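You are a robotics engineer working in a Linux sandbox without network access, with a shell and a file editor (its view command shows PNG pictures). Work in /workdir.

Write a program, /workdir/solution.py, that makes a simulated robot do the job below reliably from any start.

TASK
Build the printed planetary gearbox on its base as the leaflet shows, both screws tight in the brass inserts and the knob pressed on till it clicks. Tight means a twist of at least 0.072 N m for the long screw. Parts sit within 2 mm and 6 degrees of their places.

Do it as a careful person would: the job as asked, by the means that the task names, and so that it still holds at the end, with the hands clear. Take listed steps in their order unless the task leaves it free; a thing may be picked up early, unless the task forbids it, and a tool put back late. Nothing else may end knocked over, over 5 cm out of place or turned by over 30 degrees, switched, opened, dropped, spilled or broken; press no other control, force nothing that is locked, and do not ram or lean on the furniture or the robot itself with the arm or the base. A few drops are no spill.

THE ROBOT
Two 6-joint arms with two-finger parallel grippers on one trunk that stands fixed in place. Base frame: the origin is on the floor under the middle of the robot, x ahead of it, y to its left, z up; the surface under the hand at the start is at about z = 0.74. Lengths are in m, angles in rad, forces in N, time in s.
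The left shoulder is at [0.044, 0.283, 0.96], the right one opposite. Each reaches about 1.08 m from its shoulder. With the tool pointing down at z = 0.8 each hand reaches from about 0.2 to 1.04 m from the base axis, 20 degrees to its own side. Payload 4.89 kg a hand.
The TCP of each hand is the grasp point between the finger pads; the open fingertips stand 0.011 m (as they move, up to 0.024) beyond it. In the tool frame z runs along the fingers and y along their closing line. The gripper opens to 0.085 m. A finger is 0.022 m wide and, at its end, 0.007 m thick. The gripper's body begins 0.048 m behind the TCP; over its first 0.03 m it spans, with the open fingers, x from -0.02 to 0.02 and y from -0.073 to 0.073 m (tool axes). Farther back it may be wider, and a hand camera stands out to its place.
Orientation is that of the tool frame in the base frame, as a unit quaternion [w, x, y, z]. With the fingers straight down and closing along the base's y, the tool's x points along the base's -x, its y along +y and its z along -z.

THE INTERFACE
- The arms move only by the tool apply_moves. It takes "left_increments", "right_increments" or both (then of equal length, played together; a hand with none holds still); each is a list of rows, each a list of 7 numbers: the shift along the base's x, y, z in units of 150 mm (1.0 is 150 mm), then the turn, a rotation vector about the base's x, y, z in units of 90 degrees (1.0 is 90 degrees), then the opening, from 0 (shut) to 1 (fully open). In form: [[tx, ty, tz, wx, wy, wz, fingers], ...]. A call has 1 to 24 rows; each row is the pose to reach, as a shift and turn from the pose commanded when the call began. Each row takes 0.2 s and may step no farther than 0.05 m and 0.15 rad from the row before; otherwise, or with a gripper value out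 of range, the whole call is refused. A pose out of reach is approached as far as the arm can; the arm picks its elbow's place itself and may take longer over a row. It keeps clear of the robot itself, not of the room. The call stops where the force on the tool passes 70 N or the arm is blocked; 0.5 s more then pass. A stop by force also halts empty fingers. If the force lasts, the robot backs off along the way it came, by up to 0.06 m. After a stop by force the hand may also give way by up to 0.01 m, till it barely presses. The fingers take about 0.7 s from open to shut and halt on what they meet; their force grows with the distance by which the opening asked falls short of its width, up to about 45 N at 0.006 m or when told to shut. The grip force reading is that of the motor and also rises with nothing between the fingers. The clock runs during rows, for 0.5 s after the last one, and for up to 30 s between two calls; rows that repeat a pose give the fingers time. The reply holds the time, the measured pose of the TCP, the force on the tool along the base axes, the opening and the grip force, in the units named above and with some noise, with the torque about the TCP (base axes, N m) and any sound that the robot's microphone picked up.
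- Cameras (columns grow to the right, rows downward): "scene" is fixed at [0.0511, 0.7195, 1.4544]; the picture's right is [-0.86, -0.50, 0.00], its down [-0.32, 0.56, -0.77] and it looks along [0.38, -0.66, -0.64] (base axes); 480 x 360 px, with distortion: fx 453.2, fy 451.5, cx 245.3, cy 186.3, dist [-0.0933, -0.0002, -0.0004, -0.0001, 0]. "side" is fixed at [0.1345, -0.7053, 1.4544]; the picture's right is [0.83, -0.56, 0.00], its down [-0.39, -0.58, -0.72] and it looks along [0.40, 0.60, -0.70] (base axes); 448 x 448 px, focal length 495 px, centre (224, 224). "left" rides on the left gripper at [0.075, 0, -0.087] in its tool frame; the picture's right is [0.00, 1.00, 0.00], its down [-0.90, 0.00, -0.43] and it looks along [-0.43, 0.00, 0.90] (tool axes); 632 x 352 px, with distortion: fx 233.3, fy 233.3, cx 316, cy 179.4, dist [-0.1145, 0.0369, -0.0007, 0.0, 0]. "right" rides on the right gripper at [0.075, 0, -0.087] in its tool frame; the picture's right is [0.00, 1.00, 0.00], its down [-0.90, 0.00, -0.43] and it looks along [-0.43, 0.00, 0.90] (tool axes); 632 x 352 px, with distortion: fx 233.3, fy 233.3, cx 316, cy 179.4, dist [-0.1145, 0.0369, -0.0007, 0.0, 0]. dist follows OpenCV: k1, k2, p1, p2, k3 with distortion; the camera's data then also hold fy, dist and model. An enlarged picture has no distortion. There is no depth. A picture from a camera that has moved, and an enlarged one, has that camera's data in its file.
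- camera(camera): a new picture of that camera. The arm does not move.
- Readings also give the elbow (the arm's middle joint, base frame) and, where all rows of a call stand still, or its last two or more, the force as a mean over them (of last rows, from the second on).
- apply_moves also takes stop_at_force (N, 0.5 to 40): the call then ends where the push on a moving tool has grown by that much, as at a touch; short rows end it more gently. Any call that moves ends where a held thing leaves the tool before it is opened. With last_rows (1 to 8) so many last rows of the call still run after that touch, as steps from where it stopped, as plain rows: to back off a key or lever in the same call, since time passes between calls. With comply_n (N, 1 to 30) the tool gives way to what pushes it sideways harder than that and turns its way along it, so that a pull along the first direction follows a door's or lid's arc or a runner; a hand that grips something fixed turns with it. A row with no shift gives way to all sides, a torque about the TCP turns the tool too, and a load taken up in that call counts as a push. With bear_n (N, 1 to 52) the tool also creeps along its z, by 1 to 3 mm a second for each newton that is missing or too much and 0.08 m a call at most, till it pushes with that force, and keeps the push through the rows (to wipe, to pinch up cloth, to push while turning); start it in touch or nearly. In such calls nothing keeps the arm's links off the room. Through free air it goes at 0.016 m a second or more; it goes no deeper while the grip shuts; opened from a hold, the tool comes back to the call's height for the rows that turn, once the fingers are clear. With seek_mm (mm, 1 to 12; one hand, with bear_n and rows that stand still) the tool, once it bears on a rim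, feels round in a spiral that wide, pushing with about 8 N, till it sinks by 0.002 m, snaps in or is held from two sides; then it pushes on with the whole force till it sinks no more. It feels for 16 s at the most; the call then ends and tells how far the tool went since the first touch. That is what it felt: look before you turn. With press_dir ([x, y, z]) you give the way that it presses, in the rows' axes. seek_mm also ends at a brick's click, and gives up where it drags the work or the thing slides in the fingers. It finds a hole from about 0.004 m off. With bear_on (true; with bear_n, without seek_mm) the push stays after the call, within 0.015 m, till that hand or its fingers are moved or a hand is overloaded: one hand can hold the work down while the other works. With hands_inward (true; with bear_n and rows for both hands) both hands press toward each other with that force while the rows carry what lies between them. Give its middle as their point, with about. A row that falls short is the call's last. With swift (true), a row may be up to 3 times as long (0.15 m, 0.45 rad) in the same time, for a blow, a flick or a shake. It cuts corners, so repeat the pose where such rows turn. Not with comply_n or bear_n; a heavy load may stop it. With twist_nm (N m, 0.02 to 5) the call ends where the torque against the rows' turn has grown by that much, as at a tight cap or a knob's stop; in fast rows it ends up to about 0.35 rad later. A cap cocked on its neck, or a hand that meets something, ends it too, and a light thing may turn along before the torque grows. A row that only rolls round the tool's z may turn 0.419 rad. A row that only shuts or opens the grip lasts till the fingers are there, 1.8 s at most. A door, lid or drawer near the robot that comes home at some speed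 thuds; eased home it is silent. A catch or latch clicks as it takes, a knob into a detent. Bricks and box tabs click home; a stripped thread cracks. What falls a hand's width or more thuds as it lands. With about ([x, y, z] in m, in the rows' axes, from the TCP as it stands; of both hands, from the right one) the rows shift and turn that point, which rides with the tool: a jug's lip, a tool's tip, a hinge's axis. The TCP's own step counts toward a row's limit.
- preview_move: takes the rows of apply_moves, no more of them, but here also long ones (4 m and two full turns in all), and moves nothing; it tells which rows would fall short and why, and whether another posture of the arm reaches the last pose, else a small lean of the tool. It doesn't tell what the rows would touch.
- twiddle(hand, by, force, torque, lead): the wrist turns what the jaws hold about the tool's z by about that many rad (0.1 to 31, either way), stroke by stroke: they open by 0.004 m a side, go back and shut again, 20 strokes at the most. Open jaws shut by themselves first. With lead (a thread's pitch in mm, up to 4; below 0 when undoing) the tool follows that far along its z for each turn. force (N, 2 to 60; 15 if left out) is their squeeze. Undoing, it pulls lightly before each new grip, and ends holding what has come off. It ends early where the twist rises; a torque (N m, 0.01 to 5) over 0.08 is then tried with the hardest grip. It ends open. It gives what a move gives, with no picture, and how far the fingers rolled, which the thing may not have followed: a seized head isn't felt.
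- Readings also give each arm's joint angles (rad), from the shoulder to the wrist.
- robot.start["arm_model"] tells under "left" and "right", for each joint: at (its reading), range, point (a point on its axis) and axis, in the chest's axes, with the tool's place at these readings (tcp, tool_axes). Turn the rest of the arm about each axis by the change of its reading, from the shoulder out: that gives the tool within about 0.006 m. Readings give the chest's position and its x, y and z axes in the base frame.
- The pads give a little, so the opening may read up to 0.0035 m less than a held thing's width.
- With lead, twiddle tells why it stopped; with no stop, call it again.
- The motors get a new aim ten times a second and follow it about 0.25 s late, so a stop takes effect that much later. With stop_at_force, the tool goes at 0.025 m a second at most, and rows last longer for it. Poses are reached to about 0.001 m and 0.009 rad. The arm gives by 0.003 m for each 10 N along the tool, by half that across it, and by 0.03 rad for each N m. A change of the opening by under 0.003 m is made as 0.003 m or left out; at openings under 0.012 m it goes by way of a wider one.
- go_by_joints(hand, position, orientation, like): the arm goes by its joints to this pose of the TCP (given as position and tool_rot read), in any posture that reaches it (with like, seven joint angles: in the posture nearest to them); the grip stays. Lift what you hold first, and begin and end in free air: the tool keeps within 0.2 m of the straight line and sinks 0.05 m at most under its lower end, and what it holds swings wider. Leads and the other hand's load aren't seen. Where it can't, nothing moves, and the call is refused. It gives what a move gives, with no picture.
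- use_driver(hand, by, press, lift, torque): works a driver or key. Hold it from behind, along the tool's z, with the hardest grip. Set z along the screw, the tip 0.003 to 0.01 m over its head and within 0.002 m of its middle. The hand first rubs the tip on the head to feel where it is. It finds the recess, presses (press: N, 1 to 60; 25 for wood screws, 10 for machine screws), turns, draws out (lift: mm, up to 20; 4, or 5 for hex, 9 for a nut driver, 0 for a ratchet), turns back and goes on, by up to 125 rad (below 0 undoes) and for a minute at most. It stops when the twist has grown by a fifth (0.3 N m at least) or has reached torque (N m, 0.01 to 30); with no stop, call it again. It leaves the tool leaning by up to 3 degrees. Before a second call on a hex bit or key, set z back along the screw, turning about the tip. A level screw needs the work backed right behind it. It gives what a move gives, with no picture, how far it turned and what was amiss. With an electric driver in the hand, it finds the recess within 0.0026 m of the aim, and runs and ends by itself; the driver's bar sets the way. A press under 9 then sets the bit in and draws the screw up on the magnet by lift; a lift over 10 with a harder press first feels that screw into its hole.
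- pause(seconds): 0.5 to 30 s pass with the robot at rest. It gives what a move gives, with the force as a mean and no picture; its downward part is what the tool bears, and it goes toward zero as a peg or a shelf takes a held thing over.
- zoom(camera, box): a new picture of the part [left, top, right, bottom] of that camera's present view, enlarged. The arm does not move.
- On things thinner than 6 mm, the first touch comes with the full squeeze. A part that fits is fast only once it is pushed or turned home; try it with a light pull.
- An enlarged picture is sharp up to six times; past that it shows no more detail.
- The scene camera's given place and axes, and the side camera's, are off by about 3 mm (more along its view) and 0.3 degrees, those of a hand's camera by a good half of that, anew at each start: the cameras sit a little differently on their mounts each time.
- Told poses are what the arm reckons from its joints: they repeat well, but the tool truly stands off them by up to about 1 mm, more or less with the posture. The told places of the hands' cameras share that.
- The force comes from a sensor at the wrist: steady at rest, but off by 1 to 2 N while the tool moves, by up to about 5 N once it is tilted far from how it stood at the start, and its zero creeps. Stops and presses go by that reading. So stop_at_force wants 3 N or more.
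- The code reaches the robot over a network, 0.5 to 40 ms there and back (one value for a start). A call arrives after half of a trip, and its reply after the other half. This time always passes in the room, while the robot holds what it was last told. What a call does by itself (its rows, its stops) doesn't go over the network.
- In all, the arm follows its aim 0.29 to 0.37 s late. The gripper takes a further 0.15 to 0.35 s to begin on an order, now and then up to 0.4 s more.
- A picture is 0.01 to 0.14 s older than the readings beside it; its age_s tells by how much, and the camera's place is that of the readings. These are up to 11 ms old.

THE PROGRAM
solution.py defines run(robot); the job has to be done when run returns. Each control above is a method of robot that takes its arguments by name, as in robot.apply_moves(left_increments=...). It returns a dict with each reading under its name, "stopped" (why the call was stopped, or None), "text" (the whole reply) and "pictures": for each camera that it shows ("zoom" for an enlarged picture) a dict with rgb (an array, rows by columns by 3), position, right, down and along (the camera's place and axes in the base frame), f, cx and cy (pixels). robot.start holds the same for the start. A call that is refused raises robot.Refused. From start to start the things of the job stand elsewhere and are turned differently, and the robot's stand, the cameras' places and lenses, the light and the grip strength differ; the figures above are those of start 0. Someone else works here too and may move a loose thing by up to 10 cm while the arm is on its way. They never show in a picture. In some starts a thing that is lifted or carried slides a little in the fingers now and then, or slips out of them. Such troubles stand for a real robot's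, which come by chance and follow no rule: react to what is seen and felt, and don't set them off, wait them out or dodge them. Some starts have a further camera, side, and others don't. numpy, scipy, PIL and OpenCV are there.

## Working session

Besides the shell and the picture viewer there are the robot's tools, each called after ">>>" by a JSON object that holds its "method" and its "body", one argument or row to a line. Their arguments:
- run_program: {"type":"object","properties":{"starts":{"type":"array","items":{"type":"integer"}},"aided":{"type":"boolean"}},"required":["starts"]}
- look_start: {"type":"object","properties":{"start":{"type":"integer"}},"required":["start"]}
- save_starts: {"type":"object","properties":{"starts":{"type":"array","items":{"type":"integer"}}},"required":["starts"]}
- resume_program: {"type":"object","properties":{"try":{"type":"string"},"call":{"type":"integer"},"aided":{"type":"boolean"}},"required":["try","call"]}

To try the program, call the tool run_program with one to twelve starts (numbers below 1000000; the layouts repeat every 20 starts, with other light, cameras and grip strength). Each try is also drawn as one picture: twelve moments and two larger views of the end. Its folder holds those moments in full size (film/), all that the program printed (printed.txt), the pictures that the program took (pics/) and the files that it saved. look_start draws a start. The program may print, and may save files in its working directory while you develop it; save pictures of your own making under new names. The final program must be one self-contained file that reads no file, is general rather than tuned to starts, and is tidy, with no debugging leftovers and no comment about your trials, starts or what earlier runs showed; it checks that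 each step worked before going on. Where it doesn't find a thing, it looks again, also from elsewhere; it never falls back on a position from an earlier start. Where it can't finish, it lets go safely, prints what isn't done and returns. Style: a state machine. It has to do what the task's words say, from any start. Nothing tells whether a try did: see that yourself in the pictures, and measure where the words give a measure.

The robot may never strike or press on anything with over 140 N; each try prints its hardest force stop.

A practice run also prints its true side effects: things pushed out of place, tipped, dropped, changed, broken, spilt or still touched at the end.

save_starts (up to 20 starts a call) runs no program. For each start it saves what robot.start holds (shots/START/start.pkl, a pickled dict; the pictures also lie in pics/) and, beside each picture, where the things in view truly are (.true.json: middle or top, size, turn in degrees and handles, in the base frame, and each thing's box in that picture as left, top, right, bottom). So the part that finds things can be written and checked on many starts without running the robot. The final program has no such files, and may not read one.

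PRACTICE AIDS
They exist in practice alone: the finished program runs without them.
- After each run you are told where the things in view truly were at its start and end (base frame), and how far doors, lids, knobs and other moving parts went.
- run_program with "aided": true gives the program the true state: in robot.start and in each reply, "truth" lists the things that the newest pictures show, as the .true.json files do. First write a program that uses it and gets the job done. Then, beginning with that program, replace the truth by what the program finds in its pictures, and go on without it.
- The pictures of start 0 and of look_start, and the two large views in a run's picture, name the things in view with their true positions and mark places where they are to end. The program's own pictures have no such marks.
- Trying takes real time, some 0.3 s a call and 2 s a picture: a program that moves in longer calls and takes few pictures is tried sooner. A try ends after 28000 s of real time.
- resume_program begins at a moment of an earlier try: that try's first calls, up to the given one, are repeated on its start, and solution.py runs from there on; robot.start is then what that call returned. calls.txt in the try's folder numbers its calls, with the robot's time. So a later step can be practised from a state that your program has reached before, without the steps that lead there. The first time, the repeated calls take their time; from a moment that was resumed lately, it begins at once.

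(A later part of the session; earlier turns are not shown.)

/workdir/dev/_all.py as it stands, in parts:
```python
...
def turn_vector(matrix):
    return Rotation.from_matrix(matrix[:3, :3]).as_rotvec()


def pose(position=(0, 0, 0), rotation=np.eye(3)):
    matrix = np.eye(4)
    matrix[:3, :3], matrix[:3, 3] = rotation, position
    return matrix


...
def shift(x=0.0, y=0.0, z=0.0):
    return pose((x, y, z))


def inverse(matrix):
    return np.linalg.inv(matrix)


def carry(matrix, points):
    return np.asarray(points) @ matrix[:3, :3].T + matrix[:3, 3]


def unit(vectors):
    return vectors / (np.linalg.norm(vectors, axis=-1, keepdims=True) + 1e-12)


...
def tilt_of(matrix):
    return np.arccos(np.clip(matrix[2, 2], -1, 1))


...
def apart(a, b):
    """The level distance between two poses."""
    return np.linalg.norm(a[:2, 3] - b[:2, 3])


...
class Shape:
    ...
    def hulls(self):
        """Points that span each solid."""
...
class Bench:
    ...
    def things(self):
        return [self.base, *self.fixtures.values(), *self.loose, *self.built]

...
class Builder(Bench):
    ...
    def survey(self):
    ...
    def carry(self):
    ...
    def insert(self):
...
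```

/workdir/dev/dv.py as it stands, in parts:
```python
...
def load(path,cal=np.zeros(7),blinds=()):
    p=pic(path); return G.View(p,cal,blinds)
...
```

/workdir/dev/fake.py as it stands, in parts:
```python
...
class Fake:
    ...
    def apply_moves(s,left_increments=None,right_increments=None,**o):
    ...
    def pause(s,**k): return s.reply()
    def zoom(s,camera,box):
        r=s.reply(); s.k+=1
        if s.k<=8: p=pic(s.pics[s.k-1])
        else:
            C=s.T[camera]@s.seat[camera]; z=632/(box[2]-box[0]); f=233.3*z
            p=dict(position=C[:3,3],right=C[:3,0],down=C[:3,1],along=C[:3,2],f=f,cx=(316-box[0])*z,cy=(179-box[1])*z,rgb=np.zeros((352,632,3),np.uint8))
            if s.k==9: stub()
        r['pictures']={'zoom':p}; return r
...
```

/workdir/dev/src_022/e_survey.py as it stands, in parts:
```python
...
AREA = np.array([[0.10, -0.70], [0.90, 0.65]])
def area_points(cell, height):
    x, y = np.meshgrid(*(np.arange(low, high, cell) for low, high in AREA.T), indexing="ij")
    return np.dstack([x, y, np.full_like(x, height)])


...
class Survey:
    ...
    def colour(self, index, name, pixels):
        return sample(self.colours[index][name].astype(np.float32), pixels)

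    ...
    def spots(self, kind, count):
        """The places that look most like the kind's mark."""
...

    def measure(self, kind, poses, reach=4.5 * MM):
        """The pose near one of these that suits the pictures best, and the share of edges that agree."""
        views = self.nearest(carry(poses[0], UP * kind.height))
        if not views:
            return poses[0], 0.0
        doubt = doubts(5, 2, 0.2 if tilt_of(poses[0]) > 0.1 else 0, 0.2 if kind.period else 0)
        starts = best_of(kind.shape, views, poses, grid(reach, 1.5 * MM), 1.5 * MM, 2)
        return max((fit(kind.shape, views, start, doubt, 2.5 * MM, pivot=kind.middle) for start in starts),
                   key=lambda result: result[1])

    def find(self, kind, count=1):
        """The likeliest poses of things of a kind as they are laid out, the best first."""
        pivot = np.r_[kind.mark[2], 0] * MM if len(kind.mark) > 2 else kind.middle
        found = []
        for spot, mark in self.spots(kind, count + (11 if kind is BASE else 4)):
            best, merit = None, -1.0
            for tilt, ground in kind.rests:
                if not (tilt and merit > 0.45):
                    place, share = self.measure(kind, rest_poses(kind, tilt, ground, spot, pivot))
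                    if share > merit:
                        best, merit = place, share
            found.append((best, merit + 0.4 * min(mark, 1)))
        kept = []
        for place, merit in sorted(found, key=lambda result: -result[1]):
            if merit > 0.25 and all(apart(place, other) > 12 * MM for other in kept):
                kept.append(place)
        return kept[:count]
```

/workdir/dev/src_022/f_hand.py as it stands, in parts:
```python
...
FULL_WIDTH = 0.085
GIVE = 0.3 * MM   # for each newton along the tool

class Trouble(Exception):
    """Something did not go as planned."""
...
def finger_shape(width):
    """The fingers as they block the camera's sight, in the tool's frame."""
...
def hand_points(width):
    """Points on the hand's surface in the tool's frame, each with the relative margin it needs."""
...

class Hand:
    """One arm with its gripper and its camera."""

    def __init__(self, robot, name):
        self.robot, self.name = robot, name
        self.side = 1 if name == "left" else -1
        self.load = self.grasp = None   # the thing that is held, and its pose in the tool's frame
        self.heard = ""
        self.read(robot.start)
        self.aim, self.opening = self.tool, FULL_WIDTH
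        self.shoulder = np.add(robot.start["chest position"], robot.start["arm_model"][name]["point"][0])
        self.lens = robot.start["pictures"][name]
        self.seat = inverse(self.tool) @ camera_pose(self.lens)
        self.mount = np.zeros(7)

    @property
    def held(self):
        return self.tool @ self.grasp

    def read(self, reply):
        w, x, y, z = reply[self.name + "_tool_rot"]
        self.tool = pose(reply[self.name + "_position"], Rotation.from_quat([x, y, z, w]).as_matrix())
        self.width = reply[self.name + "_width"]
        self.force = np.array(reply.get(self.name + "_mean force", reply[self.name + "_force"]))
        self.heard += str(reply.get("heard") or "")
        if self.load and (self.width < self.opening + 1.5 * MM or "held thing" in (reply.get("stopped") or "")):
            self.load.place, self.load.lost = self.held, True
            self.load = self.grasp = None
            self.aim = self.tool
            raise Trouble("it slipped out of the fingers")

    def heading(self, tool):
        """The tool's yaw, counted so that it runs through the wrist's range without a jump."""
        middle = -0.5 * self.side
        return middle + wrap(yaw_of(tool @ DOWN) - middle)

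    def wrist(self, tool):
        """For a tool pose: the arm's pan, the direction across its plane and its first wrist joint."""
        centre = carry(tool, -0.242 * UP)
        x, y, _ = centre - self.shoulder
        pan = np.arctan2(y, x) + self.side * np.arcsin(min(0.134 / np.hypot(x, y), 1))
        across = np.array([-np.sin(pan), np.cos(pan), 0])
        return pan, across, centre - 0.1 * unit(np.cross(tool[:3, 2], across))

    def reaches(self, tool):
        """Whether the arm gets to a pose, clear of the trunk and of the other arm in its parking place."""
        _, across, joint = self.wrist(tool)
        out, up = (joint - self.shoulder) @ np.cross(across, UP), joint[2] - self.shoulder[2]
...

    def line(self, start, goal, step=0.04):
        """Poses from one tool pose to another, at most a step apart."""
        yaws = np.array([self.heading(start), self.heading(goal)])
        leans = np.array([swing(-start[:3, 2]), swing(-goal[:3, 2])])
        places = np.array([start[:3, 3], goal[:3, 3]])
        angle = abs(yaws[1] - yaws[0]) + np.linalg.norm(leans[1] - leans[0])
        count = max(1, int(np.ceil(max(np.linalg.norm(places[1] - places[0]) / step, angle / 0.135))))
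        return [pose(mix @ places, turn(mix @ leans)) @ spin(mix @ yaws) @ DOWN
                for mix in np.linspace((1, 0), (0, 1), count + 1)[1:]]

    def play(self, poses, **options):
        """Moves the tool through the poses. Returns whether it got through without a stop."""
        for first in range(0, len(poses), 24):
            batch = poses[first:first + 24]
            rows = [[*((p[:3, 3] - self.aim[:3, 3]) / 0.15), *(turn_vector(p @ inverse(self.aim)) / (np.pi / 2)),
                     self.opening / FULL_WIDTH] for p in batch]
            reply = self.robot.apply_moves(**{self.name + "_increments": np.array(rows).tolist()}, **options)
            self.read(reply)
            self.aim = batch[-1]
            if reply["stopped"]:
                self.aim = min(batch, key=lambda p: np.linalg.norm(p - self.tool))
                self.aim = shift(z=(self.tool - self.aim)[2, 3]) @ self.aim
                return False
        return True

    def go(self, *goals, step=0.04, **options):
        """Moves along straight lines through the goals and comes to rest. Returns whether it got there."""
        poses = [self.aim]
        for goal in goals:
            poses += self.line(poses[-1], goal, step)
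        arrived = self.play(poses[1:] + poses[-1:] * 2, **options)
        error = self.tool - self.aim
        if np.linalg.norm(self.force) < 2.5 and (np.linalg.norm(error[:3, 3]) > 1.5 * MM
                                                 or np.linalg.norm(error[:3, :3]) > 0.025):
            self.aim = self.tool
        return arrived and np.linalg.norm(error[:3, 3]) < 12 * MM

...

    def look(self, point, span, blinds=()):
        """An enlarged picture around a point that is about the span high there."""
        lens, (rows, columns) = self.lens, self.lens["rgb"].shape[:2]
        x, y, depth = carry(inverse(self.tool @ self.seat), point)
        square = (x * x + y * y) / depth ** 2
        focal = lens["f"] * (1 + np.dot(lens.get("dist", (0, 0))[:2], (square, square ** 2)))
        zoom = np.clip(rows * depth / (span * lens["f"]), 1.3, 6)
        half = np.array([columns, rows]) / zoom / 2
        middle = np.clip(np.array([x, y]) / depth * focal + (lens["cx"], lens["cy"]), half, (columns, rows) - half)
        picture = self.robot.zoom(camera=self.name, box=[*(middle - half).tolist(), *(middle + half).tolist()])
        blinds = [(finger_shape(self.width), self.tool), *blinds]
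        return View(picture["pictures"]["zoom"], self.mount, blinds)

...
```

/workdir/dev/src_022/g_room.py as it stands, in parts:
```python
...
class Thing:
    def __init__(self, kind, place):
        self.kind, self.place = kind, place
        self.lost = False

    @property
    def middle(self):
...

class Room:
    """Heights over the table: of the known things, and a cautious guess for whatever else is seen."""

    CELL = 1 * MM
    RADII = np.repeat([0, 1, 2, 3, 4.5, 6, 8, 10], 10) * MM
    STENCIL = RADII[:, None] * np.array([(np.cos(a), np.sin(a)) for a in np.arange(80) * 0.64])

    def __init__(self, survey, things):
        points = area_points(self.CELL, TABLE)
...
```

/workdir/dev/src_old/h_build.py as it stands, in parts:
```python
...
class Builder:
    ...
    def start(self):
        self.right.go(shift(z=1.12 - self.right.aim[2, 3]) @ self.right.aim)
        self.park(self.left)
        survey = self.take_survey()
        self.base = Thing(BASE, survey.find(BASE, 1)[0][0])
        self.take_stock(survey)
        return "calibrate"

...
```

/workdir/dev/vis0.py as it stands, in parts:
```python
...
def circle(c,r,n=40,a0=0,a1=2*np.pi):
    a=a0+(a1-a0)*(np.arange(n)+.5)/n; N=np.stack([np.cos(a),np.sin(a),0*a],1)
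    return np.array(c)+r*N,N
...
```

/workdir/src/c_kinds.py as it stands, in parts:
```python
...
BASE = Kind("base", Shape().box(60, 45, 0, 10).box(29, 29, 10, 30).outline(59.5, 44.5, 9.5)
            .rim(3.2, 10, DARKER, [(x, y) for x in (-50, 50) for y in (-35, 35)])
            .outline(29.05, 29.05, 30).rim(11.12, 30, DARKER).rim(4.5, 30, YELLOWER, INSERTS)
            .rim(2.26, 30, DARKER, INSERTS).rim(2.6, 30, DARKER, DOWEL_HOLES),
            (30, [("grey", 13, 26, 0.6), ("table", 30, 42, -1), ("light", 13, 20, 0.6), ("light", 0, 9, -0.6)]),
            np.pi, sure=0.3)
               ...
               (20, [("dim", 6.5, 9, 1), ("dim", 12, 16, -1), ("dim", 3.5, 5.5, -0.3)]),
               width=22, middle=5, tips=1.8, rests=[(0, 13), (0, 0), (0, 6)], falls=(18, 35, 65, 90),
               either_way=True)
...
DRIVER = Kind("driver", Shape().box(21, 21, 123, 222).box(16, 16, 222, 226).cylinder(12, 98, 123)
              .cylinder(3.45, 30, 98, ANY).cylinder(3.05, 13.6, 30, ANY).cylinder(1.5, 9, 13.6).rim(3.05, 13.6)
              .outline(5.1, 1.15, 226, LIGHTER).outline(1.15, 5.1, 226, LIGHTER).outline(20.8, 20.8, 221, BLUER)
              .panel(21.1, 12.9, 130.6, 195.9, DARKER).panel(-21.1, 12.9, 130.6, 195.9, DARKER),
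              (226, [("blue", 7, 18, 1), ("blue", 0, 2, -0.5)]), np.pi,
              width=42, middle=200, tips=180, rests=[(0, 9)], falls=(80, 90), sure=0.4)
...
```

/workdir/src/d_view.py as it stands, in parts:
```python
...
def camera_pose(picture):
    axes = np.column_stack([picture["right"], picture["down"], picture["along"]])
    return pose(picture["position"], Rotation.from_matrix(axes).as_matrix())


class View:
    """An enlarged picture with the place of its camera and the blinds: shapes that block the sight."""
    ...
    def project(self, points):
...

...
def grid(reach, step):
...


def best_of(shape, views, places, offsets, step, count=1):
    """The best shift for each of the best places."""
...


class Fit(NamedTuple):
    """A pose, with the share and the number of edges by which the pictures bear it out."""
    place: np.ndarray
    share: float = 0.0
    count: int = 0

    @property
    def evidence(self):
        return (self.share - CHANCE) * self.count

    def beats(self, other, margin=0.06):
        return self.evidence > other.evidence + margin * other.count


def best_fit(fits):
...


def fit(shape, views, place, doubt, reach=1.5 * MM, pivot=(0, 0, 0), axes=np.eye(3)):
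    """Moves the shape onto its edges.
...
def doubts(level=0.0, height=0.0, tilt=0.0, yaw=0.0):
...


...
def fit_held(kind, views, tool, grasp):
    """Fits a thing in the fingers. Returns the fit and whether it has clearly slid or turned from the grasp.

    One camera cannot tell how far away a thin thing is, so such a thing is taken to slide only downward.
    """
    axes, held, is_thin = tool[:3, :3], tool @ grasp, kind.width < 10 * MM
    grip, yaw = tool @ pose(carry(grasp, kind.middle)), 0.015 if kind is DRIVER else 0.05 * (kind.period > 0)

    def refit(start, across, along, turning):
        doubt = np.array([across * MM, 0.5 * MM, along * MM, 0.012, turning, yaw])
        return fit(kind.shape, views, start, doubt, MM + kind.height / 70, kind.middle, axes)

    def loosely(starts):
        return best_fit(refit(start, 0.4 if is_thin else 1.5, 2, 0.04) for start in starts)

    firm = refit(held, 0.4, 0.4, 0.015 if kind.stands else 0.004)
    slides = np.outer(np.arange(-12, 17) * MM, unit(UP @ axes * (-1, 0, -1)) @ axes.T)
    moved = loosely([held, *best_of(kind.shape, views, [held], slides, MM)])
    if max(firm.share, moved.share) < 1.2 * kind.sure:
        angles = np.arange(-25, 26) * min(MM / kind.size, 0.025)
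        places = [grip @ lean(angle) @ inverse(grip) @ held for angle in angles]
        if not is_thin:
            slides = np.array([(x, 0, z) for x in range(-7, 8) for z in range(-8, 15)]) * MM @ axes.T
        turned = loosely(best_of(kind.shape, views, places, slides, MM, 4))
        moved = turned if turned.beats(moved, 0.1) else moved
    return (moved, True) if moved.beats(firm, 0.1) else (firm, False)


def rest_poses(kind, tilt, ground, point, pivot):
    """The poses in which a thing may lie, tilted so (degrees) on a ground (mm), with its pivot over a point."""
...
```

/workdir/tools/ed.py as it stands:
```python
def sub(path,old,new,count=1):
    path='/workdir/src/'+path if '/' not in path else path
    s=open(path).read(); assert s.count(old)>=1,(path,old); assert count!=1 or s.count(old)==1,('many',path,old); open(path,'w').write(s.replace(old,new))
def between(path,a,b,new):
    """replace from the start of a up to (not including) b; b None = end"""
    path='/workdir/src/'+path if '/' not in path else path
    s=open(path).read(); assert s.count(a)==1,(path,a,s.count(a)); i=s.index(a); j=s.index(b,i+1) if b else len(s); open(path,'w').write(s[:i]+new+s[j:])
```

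```bash
cd /workdir; python3 - <<'E'
import sys; sys.path.insert(0,'tools')
from ed import *
sub('d_view.py','''    moved = loosely([held, *best_of(kind.shape, views, [held], slides, MM)])
''','''    moved = loosely([held, *(pose(slides[i]) @ held for i in (10, 14)), *best_of(kind.shape, views, [held], slides, MM)])
''')
sub('c_kinds.py','width=22, middle=5, tips=1.8','width=22, middle=5, tips=2.5')
between('e_survey.py','    def measure(self',None,'''    def measure(self, kind, poses, reach=4.5 * MM):
        """Fits a thing near the one of these poses that suits the pictures best, resting as its kind does."""
        views = self.nearest(carry(poses[0], UP * kind.height))
        if not views:
            return Fit(poses[0])
        doubt = doubts(5, 1, 0.2 if tilt_of(poses[0]) > 0.1 else 0, 0.2 if kind.period else 0)
        starts = best_of(kind.shape, views, poses, grid(reach, 1.5 * MM), 1.5 * MM, 2)
        found = best_fit(fit(kind.shape, views, start, doubt, 2.5 * MM, kind.middle) for start in starts)
        lowest = carry(found.place, kind.hull)[:, 2].min()
        drop = min((TABLE + ground * MM - lowest for _, ground in kind.rests), key=abs)
        return found._replace(place=shift(z=drop) @ found.place)

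    def find(self, kind, count=1):
        """The likeliest poses of things of a kind as they are laid out, the best first."""
        pivot = np.r_[kind.mark[2], 0] * MM if len(kind.mark) > 2 else kind.middle
        candidates = []
        for spot, mark in self.spots(kind, count + (11 if kind is BASE else 4)):
            fits = []
            for tilt, ground in kind.rests:
                if not (tilt and fits[0].share > 0.45):
                    fits.append(self.measure(kind, rest_poses(kind, tilt, ground, spot, pivot)))
            found = max(fits, key=lambda found: found.share)
            candidates.append((found.place, found.share + 0.4 * min(mark, 1)))
        kept = []
        for place, merit in sorted(candidates, key=lambda candidate: -candidate[1]):
            if merit > 0.25 and all(apart(place, other) > 12 * MM for other in kept):
                kept.append(place)
        return kept[:count]


''')
between('f_hand.py','class Hand:','    def heading','''class Hand:
    """One arm with its gripper and its camera."""

    def __init__(self, robot, name):
        self.robot, self.name = robot, name
        self.side = 1 if name == "left" else -1
        self.load = None         # the thing that is held
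        self.grasp = None        # its pose in the tool's frame, as last measured
        self.first_grasp = None  # the same when it was gripped or had last moved in the fingers
        self.load_width = 0.0
        self.heard = ""
        self.read(robot.start)
        self.aim, self.opening = self.tool, FULL_WIDTH
        self.shoulder = np.add(robot.start["chest position"], robot.start["arm_model"][name]["point"][0])
        self.lens = robot.start["pictures"][name]
        self.seat = inverse(self.tool) @ camera_pose(self.lens)
        self.mount = np.zeros(7)

    @property
    def held(self):
        return self.tool @ self.grasp

    def read(self, reply):
        w, x, y, z = reply[self.name + "_tool_rot"]
        self.tool = pose(reply[self.name + "_position"], Rotation.from_quat([x, y, z, w]).as_matrix())
        self.width = reply[self.name + "_width"]
        self.force = np.array(reply.get(self.name + "_mean force", reply[self.name + "_force"]))
        self.heard += str(reply.get("heard") or "")
        if self.load and self.width < max(self.load_width - 4 * MM, self.opening + 1.5 * MM):
            self.load.place, self.load.lost = self.held, True
            self.load, self.aim = None, self.tool
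            raise Trouble("it slipped out of the fingers")

    def take(self, thing):
        """Notes that the fingers have closed on a thing, which centres it between them."""
        self.load, self.load_width = thing, self.width
        grasp = inverse(self.tool) @ thing.place
        self.grasp = self.first_grasp = shift(y=-carry(grasp, thing.kind.middle)[1]) @ grasp

''')
between('f_hand.py','    def wrist(self','    def line(self','''    def joints(self, tool):
        """For a tool pose: the direction across the arm's plane, the first wrist joint, and its place in the plane."""
        centre = carry(tool, -0.242 * UP)
        x, y, _ = centre - self.shoulder
        pan = np.arctan2(y, x) + self.side * np.arcsin(min(0.134 / np.hypot(x, y), 1))
        across = np.array([-np.sin(pan), np.cos(pan), 0])
        wrist = centre - 0.1 * unit(np.cross(tool[:3, 2], across))
        return across, wrist, (wrist - self.shoulder) @ np.cross(across, UP), wrist[2] - self.shoulder[2]

    def reaches(self, tool):
        """Whether the arm gets to a pose, clear of the trunk and of the other arm in its parking place."""
        across, _, out, up = self.joints(tool)
        roll = np.arccos(np.clip(-tool[:3, 0] @ unit(np.cross(tool[:3, 2], across)), -1, 1))
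        x, y, _ = carry(tool, [(0, 0, 0), (0, 0, -0.242)]).T
        return (0.155 < np.hypot(out, up) < 0.805 and out > 0.06 and abs(tool[:3, 2] @ across) < 0.85 and roll < 2.7
                and x.min() > 0.19 and (-self.side * y < 0.21 + np.maximum(x - 0.3, 0)).all())

    def arm_points(self, tool):
        """Points under the wrist's housings and the forearm for a tool pose, with their relative margins."""
        across, wrist, out, up = self.joints(tool)
        ahead, distance = np.cross(across, UP), np.hypot(out, up)
        cosine = (UPPER_ARM ** 2 + distance ** 2 - FOREARM ** 2) / (2 * UPPER_ARM * distance)
        slope = np.arctan2(up, out) + np.arccos(np.clip(cosine, -1, 1))
        elbow = self.shoulder + UPPER_ARM * (np.cos(slope) * ahead + np.sin(slope) * UP)
        end, centre = wrist + self.side * 0.13 * across, carry(tool, -0.242 * UP)
        points = [np.linspace(a, b, 1 + int(np.linalg.norm(b - a) / 0.03)) + radius * (s * aside - np.sqrt(1 - s * s) * UP)
                  for a, b, aside, radius in ((end + 0.04 * ahead, (end + elbow) / 2, across, 0.068),
                                              (wrist, end + self.side * 0.04 * across, ahead, 0.055),
                                              (wrist, centre, across, 0.05))
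                  for s in (-0.6, 0, 0.6)]
        return np.pad(np.vstack(points), ((0, 0), (0, 1)), constant_values=2)

    def body_points(self, tool, width):
        """Points on the hand and under the arm for a tool pose, with their relative margins."""
        rows = hand_points(width)
        return np.vstack([np.column_stack([carry(tool, rows[:, :3]), rows[:, 3]]), self.arm_points(tool)])

''')
sub('f_hand.py','GIVE = 0.3 * MM','UPPER_ARM, FOREARM = 0.425, 0.392\nGIVE = 0.3 * MM')
between('f_hand.py','    def play(self','    def go(self','''    def play(self, poses, **options):
        """Moves the tool through the poses. Returns whether it got through without being stopped."""
        while poses:
            batch = poses[:24]
            rows = [[*((p[:3, 3] - self.aim[:3, 3]) / 0.15), *(turn_vector(p @ inverse(self.aim)) / (np.pi / 2)),
                     self.opening / FULL_WIDTH] for p in batch]
            reply = self.robot.apply_moves(**{self.name + "_increments": np.array(rows).tolist()}, **options)
            self.read(reply)
            if not reply["stopped"]:
                self.aim, poses = batch[-1], poses[24:]
                continue
            nearest = int(np.argmin([np.linalg.norm(p - self.tool) for p in batch]))
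            if "held thing" in reply["stopped"]:
                # Fingers that only stood on something have left it; a true loss shows in their width.
                self.aim, poses = self.tool, poses[nearest:]
                self.read(self.robot.pause(seconds=0.5))
            else:
                self.aim = shift(z=(self.tool - batch[nearest])[2, 3]) @ batch[nearest]
                return False
        return True

''')
between('f_hand.py','    def look(self',None,'''    def look(self, points, margin, blinds=()):
        """An enlarged picture of one or more points, with a margin around them."""
        lens, size = self.lens, np.array(self.lens["rgb"].shape[1::-1])
        local = carry(inverse(self.tool @ self.seat), np.atleast_2d(points))
        low, high = ((local[:, :2] - margin) / local[:, 2:]).min(0), ((local[:, :2] + margin) / local[:, 2:]).max(0)
        half = size / np.clip((size / (high - low)).min() / lens["f"], 1.3, 6) / 2
        ray = (low + high) / 2
        focal = lens["f"] * (1 + np.dot(lens.get("dist", (0, 0))[:2], (ray @ ray, (ray @ ray) ** 2)))
        middle = np.clip(ray * focal + (lens["cx"], lens["cy"]), half, size - half)
        picture = self.robot.zoom(camera=self.name, box=[*(middle - half).tolist(), *(middle + half).tolist()])
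        return View(picture["pictures"]["zoom"], self.mount, [(finger_shape(self.width), self.tool), *blinds])

    def look_past(self, points, margin):
        """An enlarged picture of something beyond the thing that is held."""
        return self.look(points, margin, [(self.load.kind.shape, self.held)] if self.load else [])

    def measure_grasp(self):
        """Measures how the held thing sits in the fingers; it may have slid or turned in them."""
        kind, hull = self.load.kind, self.load.kind.hull
        ends = [hull[hull[:, 2] > 0.2], hull[hull[:, 2] < 0.125]] if kind is DRIVER else [hull]
        views = [self.look(carry(self.held, points), 9 * MM) for points in ends]
        found, has_moved = fit_held(kind, views, self.tool, self.first_grasp)
        if found.share < 0.75 * kind.sure:
            raise Trouble("it is not clear how it sits in the fingers")
        self.grasp = inverse(self.tool) @ found.place
        if has_moved:
            self.first_grasp = self.grasp


''')
between('g_room.py','class Room:',None,'''MAP_CELL = 1 * MM
MAP_POINTS = area_points(MAP_CELL, TABLE)


def map_cells(points):
    cells = np.round((points[..., :2] - AREA[0]) / MAP_CELL).astype(int)
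    return tuple(np.moveaxis(np.clip(cells, 0, np.array(MAP_POINTS.shape[:2]) - 1), -1, 0))


def height_map(things):
    """How high the things stand over each cell of the table; 0 where there is none."""
    heights = np.zeros(MAP_POINTS.shape[:2], np.float32)
    for thing in things:
        for hull in thing.kind.shape.hulls():
            points = carry(thing.place, hull)
            cells = np.round((points[:, :2] - AREA[0]) / MAP_CELL).astype(np.int32)
            low = np.maximum(cells.min(0), 0)
            patch = heights[low[0]:max(cells[:, 0].max() + 1, 0), low[1]:max(cells[:, 1].max() + 1, 0)]
            if patch.size:
                solid = np.zeros(patch.shape, np.float32)
                cv2.fillConvexPoly(solid, cv2.convexHull((cells - low)[:, ::-1].copy()), points[:, 2].max())
                np.maximum(patch, solid, out=patch)
    return heights


class Room:
    """Where a survey shows the bare table, and cautious heights for whatever it shows beside the known things."""

    def __init__(self, survey, things):
        bare = np.zeros(MAP_POINTS.shape[:2], np.uint8)
        for index, view in enumerate(survey.views):
            bare |= np.nan_to_num(survey.colour(index, "table", view.project(MAP_POINTS))) > 0.5
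        bare = cv2.morphologyEx(bare, cv2.MORPH_OPEN, np.ones((5, 5)))
        _, labels, stats, _ = cv2.connectedComponentsWithStats(bare)
        self.bare = (labels == 1 + stats[1:, cv2.CC_STAT_AREA].argmax()).astype(np.uint8)
        top = np.vstack(cv2.findContours(self.bare, cv2.RETR_EXTERNAL, cv2.CHAIN_APPROX_SIMPLE)[0])[:, 0]
        table = np.zeros_like(bare)
        cv2.fillConvexPoly(table, cv2.convexHull(np.vstack([top, top + (0, len(bare))]).astype(np.int32)), 1)
        known = cv2.dilate(height_map(things), np.ones((13, 13))) > 0
        inside = cv2.distanceTransform(table & (1 - bare) & ~known, cv2.DIST_L2, 3) * MAP_CELL
        self.guessed = np.where(inside > 2 * MM, TABLE + np.minimum(3 * inside, 0.26), 0).astype(np.float32)


class Relief:
    """The heights over the table at one moment."""

    RADII = np.repeat([0, 1, 2, 3, 4.5, 6, 8, 10], 10) * MM
    STENCIL = RADII[:, None] * np.array([(np.cos(a), np.sin(a)) for a in np.arange(80) * 0.64])

    def __init__(self, room, things):
        self.bare, self.known = room.bare, height_map(things)
        self.heights = np.maximum(self.known, room.guessed)

    def gap(self, rows, heights):
        """How far (to 12 mm) the points could shift sideways without touching; below 0 if they touch."""
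        margin = rows[:, 3:]
        ground = np.maximum(heights[map_cells(rows[:, None, :2] + self.STENCIL * margin[..., None])], TABLE)
        hits = ground > rows[:, 2:3] - (margin - 1) * 6 * MM
        if hits[:, 0].any():
            return -hits[:, 0].sum() * MM
        return self.RADII[hits.any(0)].min() if hits.any() else 12 * MM

    def allows(self, hand, tool):
        """Whether the arm gets to a pose without touching the table or a known thing. It would not feel that."""
        return hand.reaches(tool) and self.gap(hand.arm_points(tool), self.known) > 5 * MM

    def cramp(self, hand, tool, width):
        """The cost of the little room that a hand has at a pose."""
        gap = self.gap(hand.body_points(tool, width), self.heights)
        return 12 * MM / gap if gap > 0 else 25 - gap / MM

    def is_clear(self, hand, tool):
        """Whether the hand, with what it holds, is well clear of everything at a pose."""
        rows = hand.body_points(tool, max(hand.width, hand.opening))
        if hand.load:
            held = carry(tool @ hand.grasp, hand.load.kind.hull)
            rows = np.vstack([rows, np.pad(held, ((0, 0), (0, 1)), constant_values=3)])
        return self.gap(rows, self.heights) >= 8 * MM

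    def clear_above(self, hand, tool):
        """The pose, raised until the hand is well clear there."""
        while tool[2, 3] < 1.15 and not self.is_clear(hand, tool):
            tool = shift(z=0.01) @ tool
        return tool

    def free_spots(self, near, count):
        """Points on the bare table, far from everything on it and close to the given one."""
        room = cv2.distanceTransform(self.bare & (self.heights < TABLE), cv2.DIST_L2, 3) * MAP_CELL
        merit = np.minimum(room, 0.07) - 0.1 * np.linalg.norm(MAP_POINTS[..., :2] - near, axis=-1)
        for _ in range(count):
            row, column = np.unravel_index(merit.argmax(), merit.shape)
            cv2.circle(merit, (int(column), int(row)), int(0.07 / MAP_CELL), -1, -1)
            yield MAP_POINTS[row, column]

    def grounds(self, point, reach):
        """The heights (mm over the table) on which a thing near a point is likeliest to lie."""
        around = np.maximum(self.known[map_cells(point + grid(reach, 4 * MM))], TABLE)
        levels, counts = np.unique(np.round((around - TABLE) / MM), return_counts=True)
        return [level for level in levels[np.argsort(-counts)[:2]] if level < 110] or [0]


''')
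sub('g_room.py','''        self.lost = False

''','''        self.lost = False   # whether it has to be looked for

''')
sub('g_room.py','''    @property
    def blind(self):''','''    @property
    def hull(self):
        return carry(self.place, self.kind.hull)

    @property
    def blind(self):''')
E
```

```text
(no output)
```

```bash
cd /workdir && wc -l src/*.py && cat src/a_head.py src/b_shape.py src/c_kinds.py
```

```text
   89 src/a_head.py
  109 src/b_shape.py
  104 src/c_kinds.py
  288 src/d_view.py
  121 src/e_survey.py
  223 src/f_hand.py
  129 src/g_room.py
   40 src/h_steps.py
  231 src/i_bench.py
  496 src/j_build.py
 1830 total
"""Builds the printed planetary gearbox on its base, in the order of the leaflet.

Things are found by their colours in a survey of the table and then measured by fitting
their edges in enlarged pictures. A state machine takes each part through
FIND, PICK, CARRY, FIT and CHECK, and goes back to an earlier state where one fails.
"""
import itertools
from typing import NamedTuple

import cv2
import numpy as np
from scipy.optimize import least_squares
from scipy.spatial.transform import Rotation

MM = 0.001
TABLE = 0.74
UP = np.array([0.0, 0.0, 1.0])


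# ---------------------------------------------------------------- poses

def turn(vector):
    return Rotation.from_rotvec(vector).as_matrix()


def turn_vector(matrix):
    return Rotation.from_matrix(matrix[:3, :3]).as_rotvec()


def pose(position=(0, 0, 0), rotation=np.eye(3)):
    matrix = np.eye(4)
    matrix[:3, :3], matrix[:3, 3] = rotation, position
    return matrix


def spin(angle):
    return pose(rotation=turn(UP * angle))


def lean(angle):
    return pose(rotation=turn([0, angle, 0]))


def shift(x=0.0, y=0.0, z=0.0):
    return pose((x, y, z))


def inverse(matrix):
    return np.linalg.inv(matrix)


def carry(matrix, points):
    return np.asarray(points) @ matrix[:3, :3].T + matrix[:3, 3]


def unit(vectors):
    return vectors / (np.linalg.norm(vectors, axis=-1, keepdims=True) + 1e-12)


def wrap(angle, period=2 * np.pi):
    return (angle + period / 2) % period - period / 2


def swing(axis):
    """The shortest turn that takes the vertical to this axis, as a rotation vector."""
    side = np.cross(UP, axis)
    if np.linalg.norm(side) < 1e-9:
        side = np.array([1e-9, 0, 0])
    return unit(side) * np.arccos(np.clip(axis[2], -1, 1))


def tilt_of(matrix):
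    return np.arccos(np.clip(matrix[2, 2], -1, 1))


def yaw_of(matrix):
    level = turn(-swing(matrix[:3, 2])) @ matrix[:3, :3]
    return np.arctan2(level[1, 0], level[0, 0])


def upright(matrix):
    return pose(matrix[:3, 3]) @ spin(yaw_of(matrix))


def apart(a, b):
    """The level distance between two poses."""
    return np.linalg.norm(a[:2, 3] - b[:2, 3])


# ---------------------------------------------------------------- shapes

# How the inside of an edge differs from its outside, as weights on red, green and blue.
ANY = (0, 0, 0)
DARKER = (-0.33, -0.33, -0.33)
LIGHTER = (0.33, 0.33, 0.33)
YELLOWER = (0.6, 0.2, -0.8)
REDDER = (0.7, -0.7, 0)
BLUER = (-0.7, 0, 0.7)


class Shape:
    """The edges that a thing shows and the solids that it fills. Sizes are given in mm."""

    def __init__(self):
        self.lines = np.zeros((0, 12))  # point, tangent, outward direction, look
        self.sides = []                 # cylinders whose outline depends on the view
        self.solids = []                # middle, half sizes, whether round

    def _add(self, points, tangents, outward, look):
        rows = np.hstack(np.broadcast_arrays(points * MM, tangents, outward, np.array(look, float)))
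        self.lines = np.vstack([self.lines, rows])
        return self

    def rim(self, radius, z, look=ANY, at=((0, 0),)):
        count = int(np.clip(4 * radius + 6, 12, 56))
        angle = (np.arange(count) + 0.5) * 2 * np.pi / count
        out = np.column_stack([np.cos(angle), np.sin(angle), 0 * angle])
        for x, y in at:
            self._add(out * radius + (x, y, z), np.cross(UP, out), out, look)
        return self

    def outline(self, half_x, half_y, z, look=ANY, at=(0, 0)):
        half = np.array([half_x, half_y, 0])
        for out in np.array([[1.0, 0, 0], [-1, 0, 0], [0, 1, 0], [0, -1, 0]]):
            along = np.cross(UP, out)
            length = abs(along @ half) - min(4, min(half_x, half_y) / 3)
            steps = np.linspace(-length, length, int(np.clip(length / 2, 4, 14)))[:, None]
            self._add(out * half + along * steps + (*at, z), along, out, look)
        return self

    def panel(self, x, half_y, low, high, look):
        """A rectangle on an upright face."""
        flat = Shape().outline((high - low) / 2, half_y, x, look, ((low + high) / 2, 0))
        self.lines = np.vstack([self.lines, flat.lines[:, [2, 1, 0, 5, 4, 3, 8, 7, 6, 9, 10, 11]]])
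        return self

    def cylinder(self, radius, low, high, look=None, at=((0, 0),)):
        for x, y in at:
            middle = np.array([x, y, (low + high) / 2]) * MM
            half = np.array([radius, radius, (high - low) / 2]) * MM
            self.solids.append((middle, half, True))
            if look is not None:
                self.sides.append((middle, half, look))
        return self

    def box(self, half_x, half_y, low, high, at=(0, 0)):
        self.solids.append((np.array([*at, (low + high) / 2]) * MM,
                            np.array([half_x, half_y, (high - low) / 2]) * MM, False))
        return self

    def plus(self, other, offset):
        """This shape joined with another one that is shifted by the offset (m)."""
        both = Shape()
        both.lines = np.vstack([self.lines, other.lines + np.r_[offset, np.zeros(9)]])
        both.sides = self.sides + [(middle + offset, *rest) for middle, *rest in other.sides]
        both.solids = self.solids + [(middle + offset, *rest) for middle, *rest in other.solids]
        return both

    def edges(self, eye):
        """The edge rows that can be seen from a point given in the shape's frame."""
        rows = [self.lines]
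        for middle, half, look in self.sides:
            sight = (eye - middle) * (1, 1, 0)
            if np.linalg.norm(sight) < half[0] + 0.15 * abs(eye[2] - middle[2]):
                continue
            steps = np.linspace(-1, 1, int(np.clip(half[2] / MM, 3, 14))) * (half[2] - 1.2 * MM)
            angle = np.arccos(half[0] / np.linalg.norm(sight))
            for side in (-angle, angle):
                out = turn(UP * side) @ unit(sight)
                points = middle + out * half[0] + steps[:, None] * UP
                rows.append(np.hstack(np.broadcast_arrays(points, UP, out, np.array(look, float))))
        rows = np.vstack(rows)
        return rows[~self.hides(rows[:, :3], eye)]

    def hides(self, points, eye, grow=-0.2 * MM):
        hidden = np.zeros(len(points), bool)
        ray = eye - points + 1e-12
        for middle, half, is_round in self.solids:
            start, half = points - middle, half + grow
            ends = np.sort([(-half - start) / ray, (half - start) / ray], axis=0)
            if is_round:
                a, b = (ray[:, :2] ** 2).sum(1), (ray[:, :2] * start[:, :2]).sum(1)
                square = b * b - a * ((start[:, :2] ** 2).sum(1) - half[0] ** 2)
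                root = np.sqrt(np.maximum(square, 0))
                ends[:, :, 0] = ends[:, :, 1] = (-b - root) / a, (-b + root) / a
            hidden |= np.maximum(ends[0].max(1), 0) < np.minimum(ends[1].min(1), 1)
        return hidden

    def hulls(self):
        """Points that span each solid."""
        angle = np.arange(12) * np.pi / 6
        disc = np.column_stack([np.cos(angle), np.sin(angle)])
        square = np.array([[1, 1], [1, -1], [-1, -1], [-1, 1]])
        return [middle + half * np.array([(x, y, z) for z in (-1, 1)
                                          for x, y in (disc if is_round else square)])
                for middle, half, is_round in self.solids]


# ---------------------------------------------------------------- the things of the kit

PINS = [(15 * np.cos(a), 15 * np.sin(a)) for a in np.arange(3) * 2 * np.pi / 3]
INSERTS = [(-22.5, 22.5), (22.5, -22.5)]
DOWEL_HOLES = [(22.5, 22.5), (-22.5, -22.5)]
CORNERS = INSERTS + DOWEL_HOLES
RACK_SLOTS = [-52.5, -17.5, 17.5, 52.5]
BOARD_PEGS = [(x, y) for x in (-20, 22, 64) for y in (-28, 28)]


class Kind:
    """A sort of thing. Its frame has the origin at its lower end and z up, as it is built in. Sizes in mm.

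    mark: height and rings (colour, inner and outer radius, weight) by which it is spotted
    period: the turn after which it looks the same, 0 if it is round
    width, middle: size and height of the section that is gripped; tips: where the fingertips reach to
    rests: tilt (degrees) and height of the ground under it, for the ways in which it is laid out
    falls: tilts at which it may lie after a fall
    sure: the share of its edges that must agree with a picture
    teeth: the height of a gear's upper face
    """

    def __init__(self, name, shape, mark=None, period=0.0, width=0.0, middle=0.0, tips=0.0,
                 rests=((0, 0),), falls=(), either_way=False, sure=0.5, teeth=0.0):
        self.name, self.shape, self.mark, self.period = name, shape, mark, period
        self.width, self.middle, self.tips = width * MM, UP * middle * MM, tips * MM
        self.rests, self.falls, self.either_way, self.sure, self.teeth = rests, falls, either_way, sure, teeth
        self.hull = np.vstack(shape.hulls())
        self.height = self.hull[:, 2].max()
        self.size = np.ptp(self.hull, axis=0).max()
        self.stands = self.height < 0.05


def carrier(stem, low):
    shape = Shape().cylinder(stem, 0, low).cylinder(20, low + 0.65, low + 7.35, ANY)
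    shape.rim(20, low + 7.35).rim(20, low + 0.65).cylinder(2.45, low + 8, low + 17.7, ANY, PINS)
    return shape.rim(1.55, low + 19, ANY, PINS).rim(2.45, low + 17.7, ANY, PINS)


def square(high):
    shape = Shape().box(29.05, 29.05, 0, high).outline(29.05, 29.05, high).outline(29.05, 29.05, 0)
    return shape.rim(2.72, high, DARKER, CORNERS).rim(2.72, 0, DARKER, CORNERS)


BASE = Kind("base", Shape().box(60, 45, 0, 10).box(29, 29, 10, 30).outline(59.5, 44.5, 9.5)
            .rim(3.2, 10, DARKER, [(x, y) for x in (-50, 50) for y in (-35, 35)])
            .outline(29.05, 29.05, 30).rim(11.12, 30, DARKER).rim(4.5, 30, YELLOWER, INSERTS)
            .rim(2.26, 30, DARKER, INSERTS).rim(2.6, 30, DARKER, DOWEL_HOLES),
            (30, [("grey", 13, 26, 0.6), ("table", 30, 42, -1), ("light", 13, 20, 0.6), ("light", 0, 9, -0.6)]),
            np.pi, sure=0.3)
BEARING = Kind("bearing", Shape().cylinder(11, 0, 7, ANY).rim(3.97, 7).rim(5.97, 7, LIGHTER).rim(9.38, 7, DARKER)
               .rim(11, 7).rim(11, 0).rim(3.97, 0).rim(5.97, 0, LIGHTER).rim(9.38, 0, DARKER),
               (20, [("dim", 6.5, 9, 1), ("dim", 12, 16, -1), ("dim", 3.5, 5.5, -0.3)]),
               width=22, middle=5, tips=2.5, rests=[(0, 13), (0, 0), (0, 6)], falls=(18, 35, 65, 90),
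               either_way=True)
OUTPUT_CARRIER = Kind("output carrier", carrier(3.95, 16), (22, [("red", 0, 14, 1)]), 2 * np.pi / 3,
                      width=40, middle=20, tips=15.5, rests=[(0, 0), (45, 0)], falls=(25, 90, 120, 180), sure=0.4)
MIDDLE_CARRIER = Kind("middle carrier", carrier(8.6, 13), (20, [("teal", 0, 14, 1)]), 2 * np.pi / 3,
                      width=40, middle=17, tips=14.5, rests=[(0, 0), (49, 0)], falls=(25, 90, 120, 180), sure=0.4)
PLANET = Kind("planet", Shape().cylinder(6, 0, 12).cylinder(8.5, 2, 10, YELLOWER).rim(2.59, 12, DARKER)
              .rim(6.03, 12, LIGHTER).rim(2.59, 0, DARKER).rim(6.03, 0, LIGHTER),
              (13, [("yellow", 3, 7, 1), ("yellow", 12, 16, -1)]),
              width=17, middle=7, tips=3, rests=[(0, 0), (0, 6)], falls=(15, 30, 50, 70, 90),
              either_way=True, teeth=12)
RING = Kind("ring", square(24).rim(23.9, 24, DARKER).rim(23.9, 0, DARKER),
            (24, [("orange", 25, 29, 1), ("orange", 38, 44, -1)]), np.pi / 2,
            width=58, middle=15, tips=8, falls=(12, 30, 90), either_way=True)
SUN = Kind("sun gear", Shape().cylinder(8.6, 0, 10).cylinder(3.95, 13, 40.7, ANY).rim(2.8, 42)
           .rim(3.95, 40.7).rim(5.9, 11.6),
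           (11, [("pale", 0, 7, 1), ("table", 13, 18, 0.7), ("all", 13, 18, -0.7)]),
           width=8, middle=30, tips=20, falls=(25, 70, 85, 98), sure=0.35, teeth=12)
COVER = Kind("cover", square(8).rim(11.16, 8, DARKER).rim(4.4, 4).rim(4.4, 0),
             (18, [("grey", 12, 26, 1), ("table", 38, 44, 0.3), ("all", 38, 44, -0.3)]), np.pi / 2,
             width=58, middle=4, tips=0.8, rests=[(0, 10), (0, 0)], falls=(12, 28, 180))
KNOB = Kind("knob", Shape().cylinder(9, 0, 11).cylinder(17, 11.1, 21.05, DARKER).rim(17, 21.05, DARKER)
            .rim(17, 11.1, DARKER),
            (20, [("black", 0, 14, 1), ("black", 21, 26, -1)]),
            width=34, middle=16, tips=10.5, falls=(25, 54, 90, 180), sure=0.35)
DOWEL = Kind("dowel", Shape().cylinder(2.5, 1.5, 76.5, ANY).cylinder(1.4, 0, 78).rim(2.5, 1.5).rim(2.5, 76.5)
             .rim(1.4, 0).rim(1.4, 78),
             width=5, middle=65, tips=52, falls=(72, 81, 90), either_way=True, sure=0.4)
SCREW_HEAD = (Shape().cylinder(4.5, 61, 64, ANY).cylinder(3.6, 64, 65).rim(4.5, 61).rim(4.5, 64)
              .rim(3.6, 65).rim(2.75, 65))
SCREW = Kind("screw", SCREW_HEAD.plus(Shape().cylinder(2.6, 0, 61, ANY).rim(2.5, 0), 0 * UP),
             width=9, middle=62.5, tips=58, falls=(70, 79, 88, 97, 106), sure=0.35)
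DRIVER = Kind("driver", Shape().box(21, 21, 123, 222).box(16, 16, 222, 226).cylinder(12, 98, 123)
              .cylinder(3.45, 30, 98, ANY).cylinder(3.05, 13.6, 30, ANY).cylinder(1.5, 9, 13.6).rim(3.05, 13.6)
              .outline(5.1, 1.15, 226, LIGHTER).outline(1.15, 5.1, 226, LIGHTER).outline(20.8, 20.8, 221, BLUER)
              .panel(21.1, 12.9, 130.6, 195.9, DARKER).panel(-21.1, 12.9, 130.6, 195.9, DARKER),
              (226, [("blue", 7, 18, 1), ("blue", 0, 2, -0.5)]), np.pi,
              width=42, middle=200, tips=180, rests=[(0, 9)], falls=(80, 90), sure=0.4)
BLOCK = Kind("block", Shape().box(52.5, 35, 0, 70).outline(52.5, 35, 70, REDDER).rim(5, 70, DARKER),
             period=np.pi, sure=0.3)
RACK = Kind("rack", Shape().box(67.5, 12, 0, 36).outline(67.5, 12.1, 36, LIGHTER)
            .box(27, 22, 0, 22, (-40.4, -50)).outline(27, 22, 22, LIGHTER, (-40.4, -50))
            .rim(4, 22, DARKER, [(-40.4, -50)]).box(50, 23, 0, 12, (38, -50))
            .rim(9.05, 12, DARKER, [(12.5, -50), (62.5, -50)]).box(79, 45, 0, 6, (9, -30)),
            (22, [("light", 0, 3, -0.6), ("light", 6, 10, 0.6), ("wood", 7, 18, 0.6), ("all", 7, 18, -0.6)],
             (-40.4, -50)), 2 * np.pi)
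BOARD = Kind("board", Shape().box(85, 50, 0, 6).outline(85, 50, 6, REDDER)
             .cylinder(2.5, 6, 14, at=BOARD_PEGS).cylinder(8, 6, 13, at=[(-62, -28), (-62, 28)])
             .cylinder(3.5, 13, 18, at=[(-62, -28), (-62, 28)]), period=2 * np.pi, sure=0.3)
```

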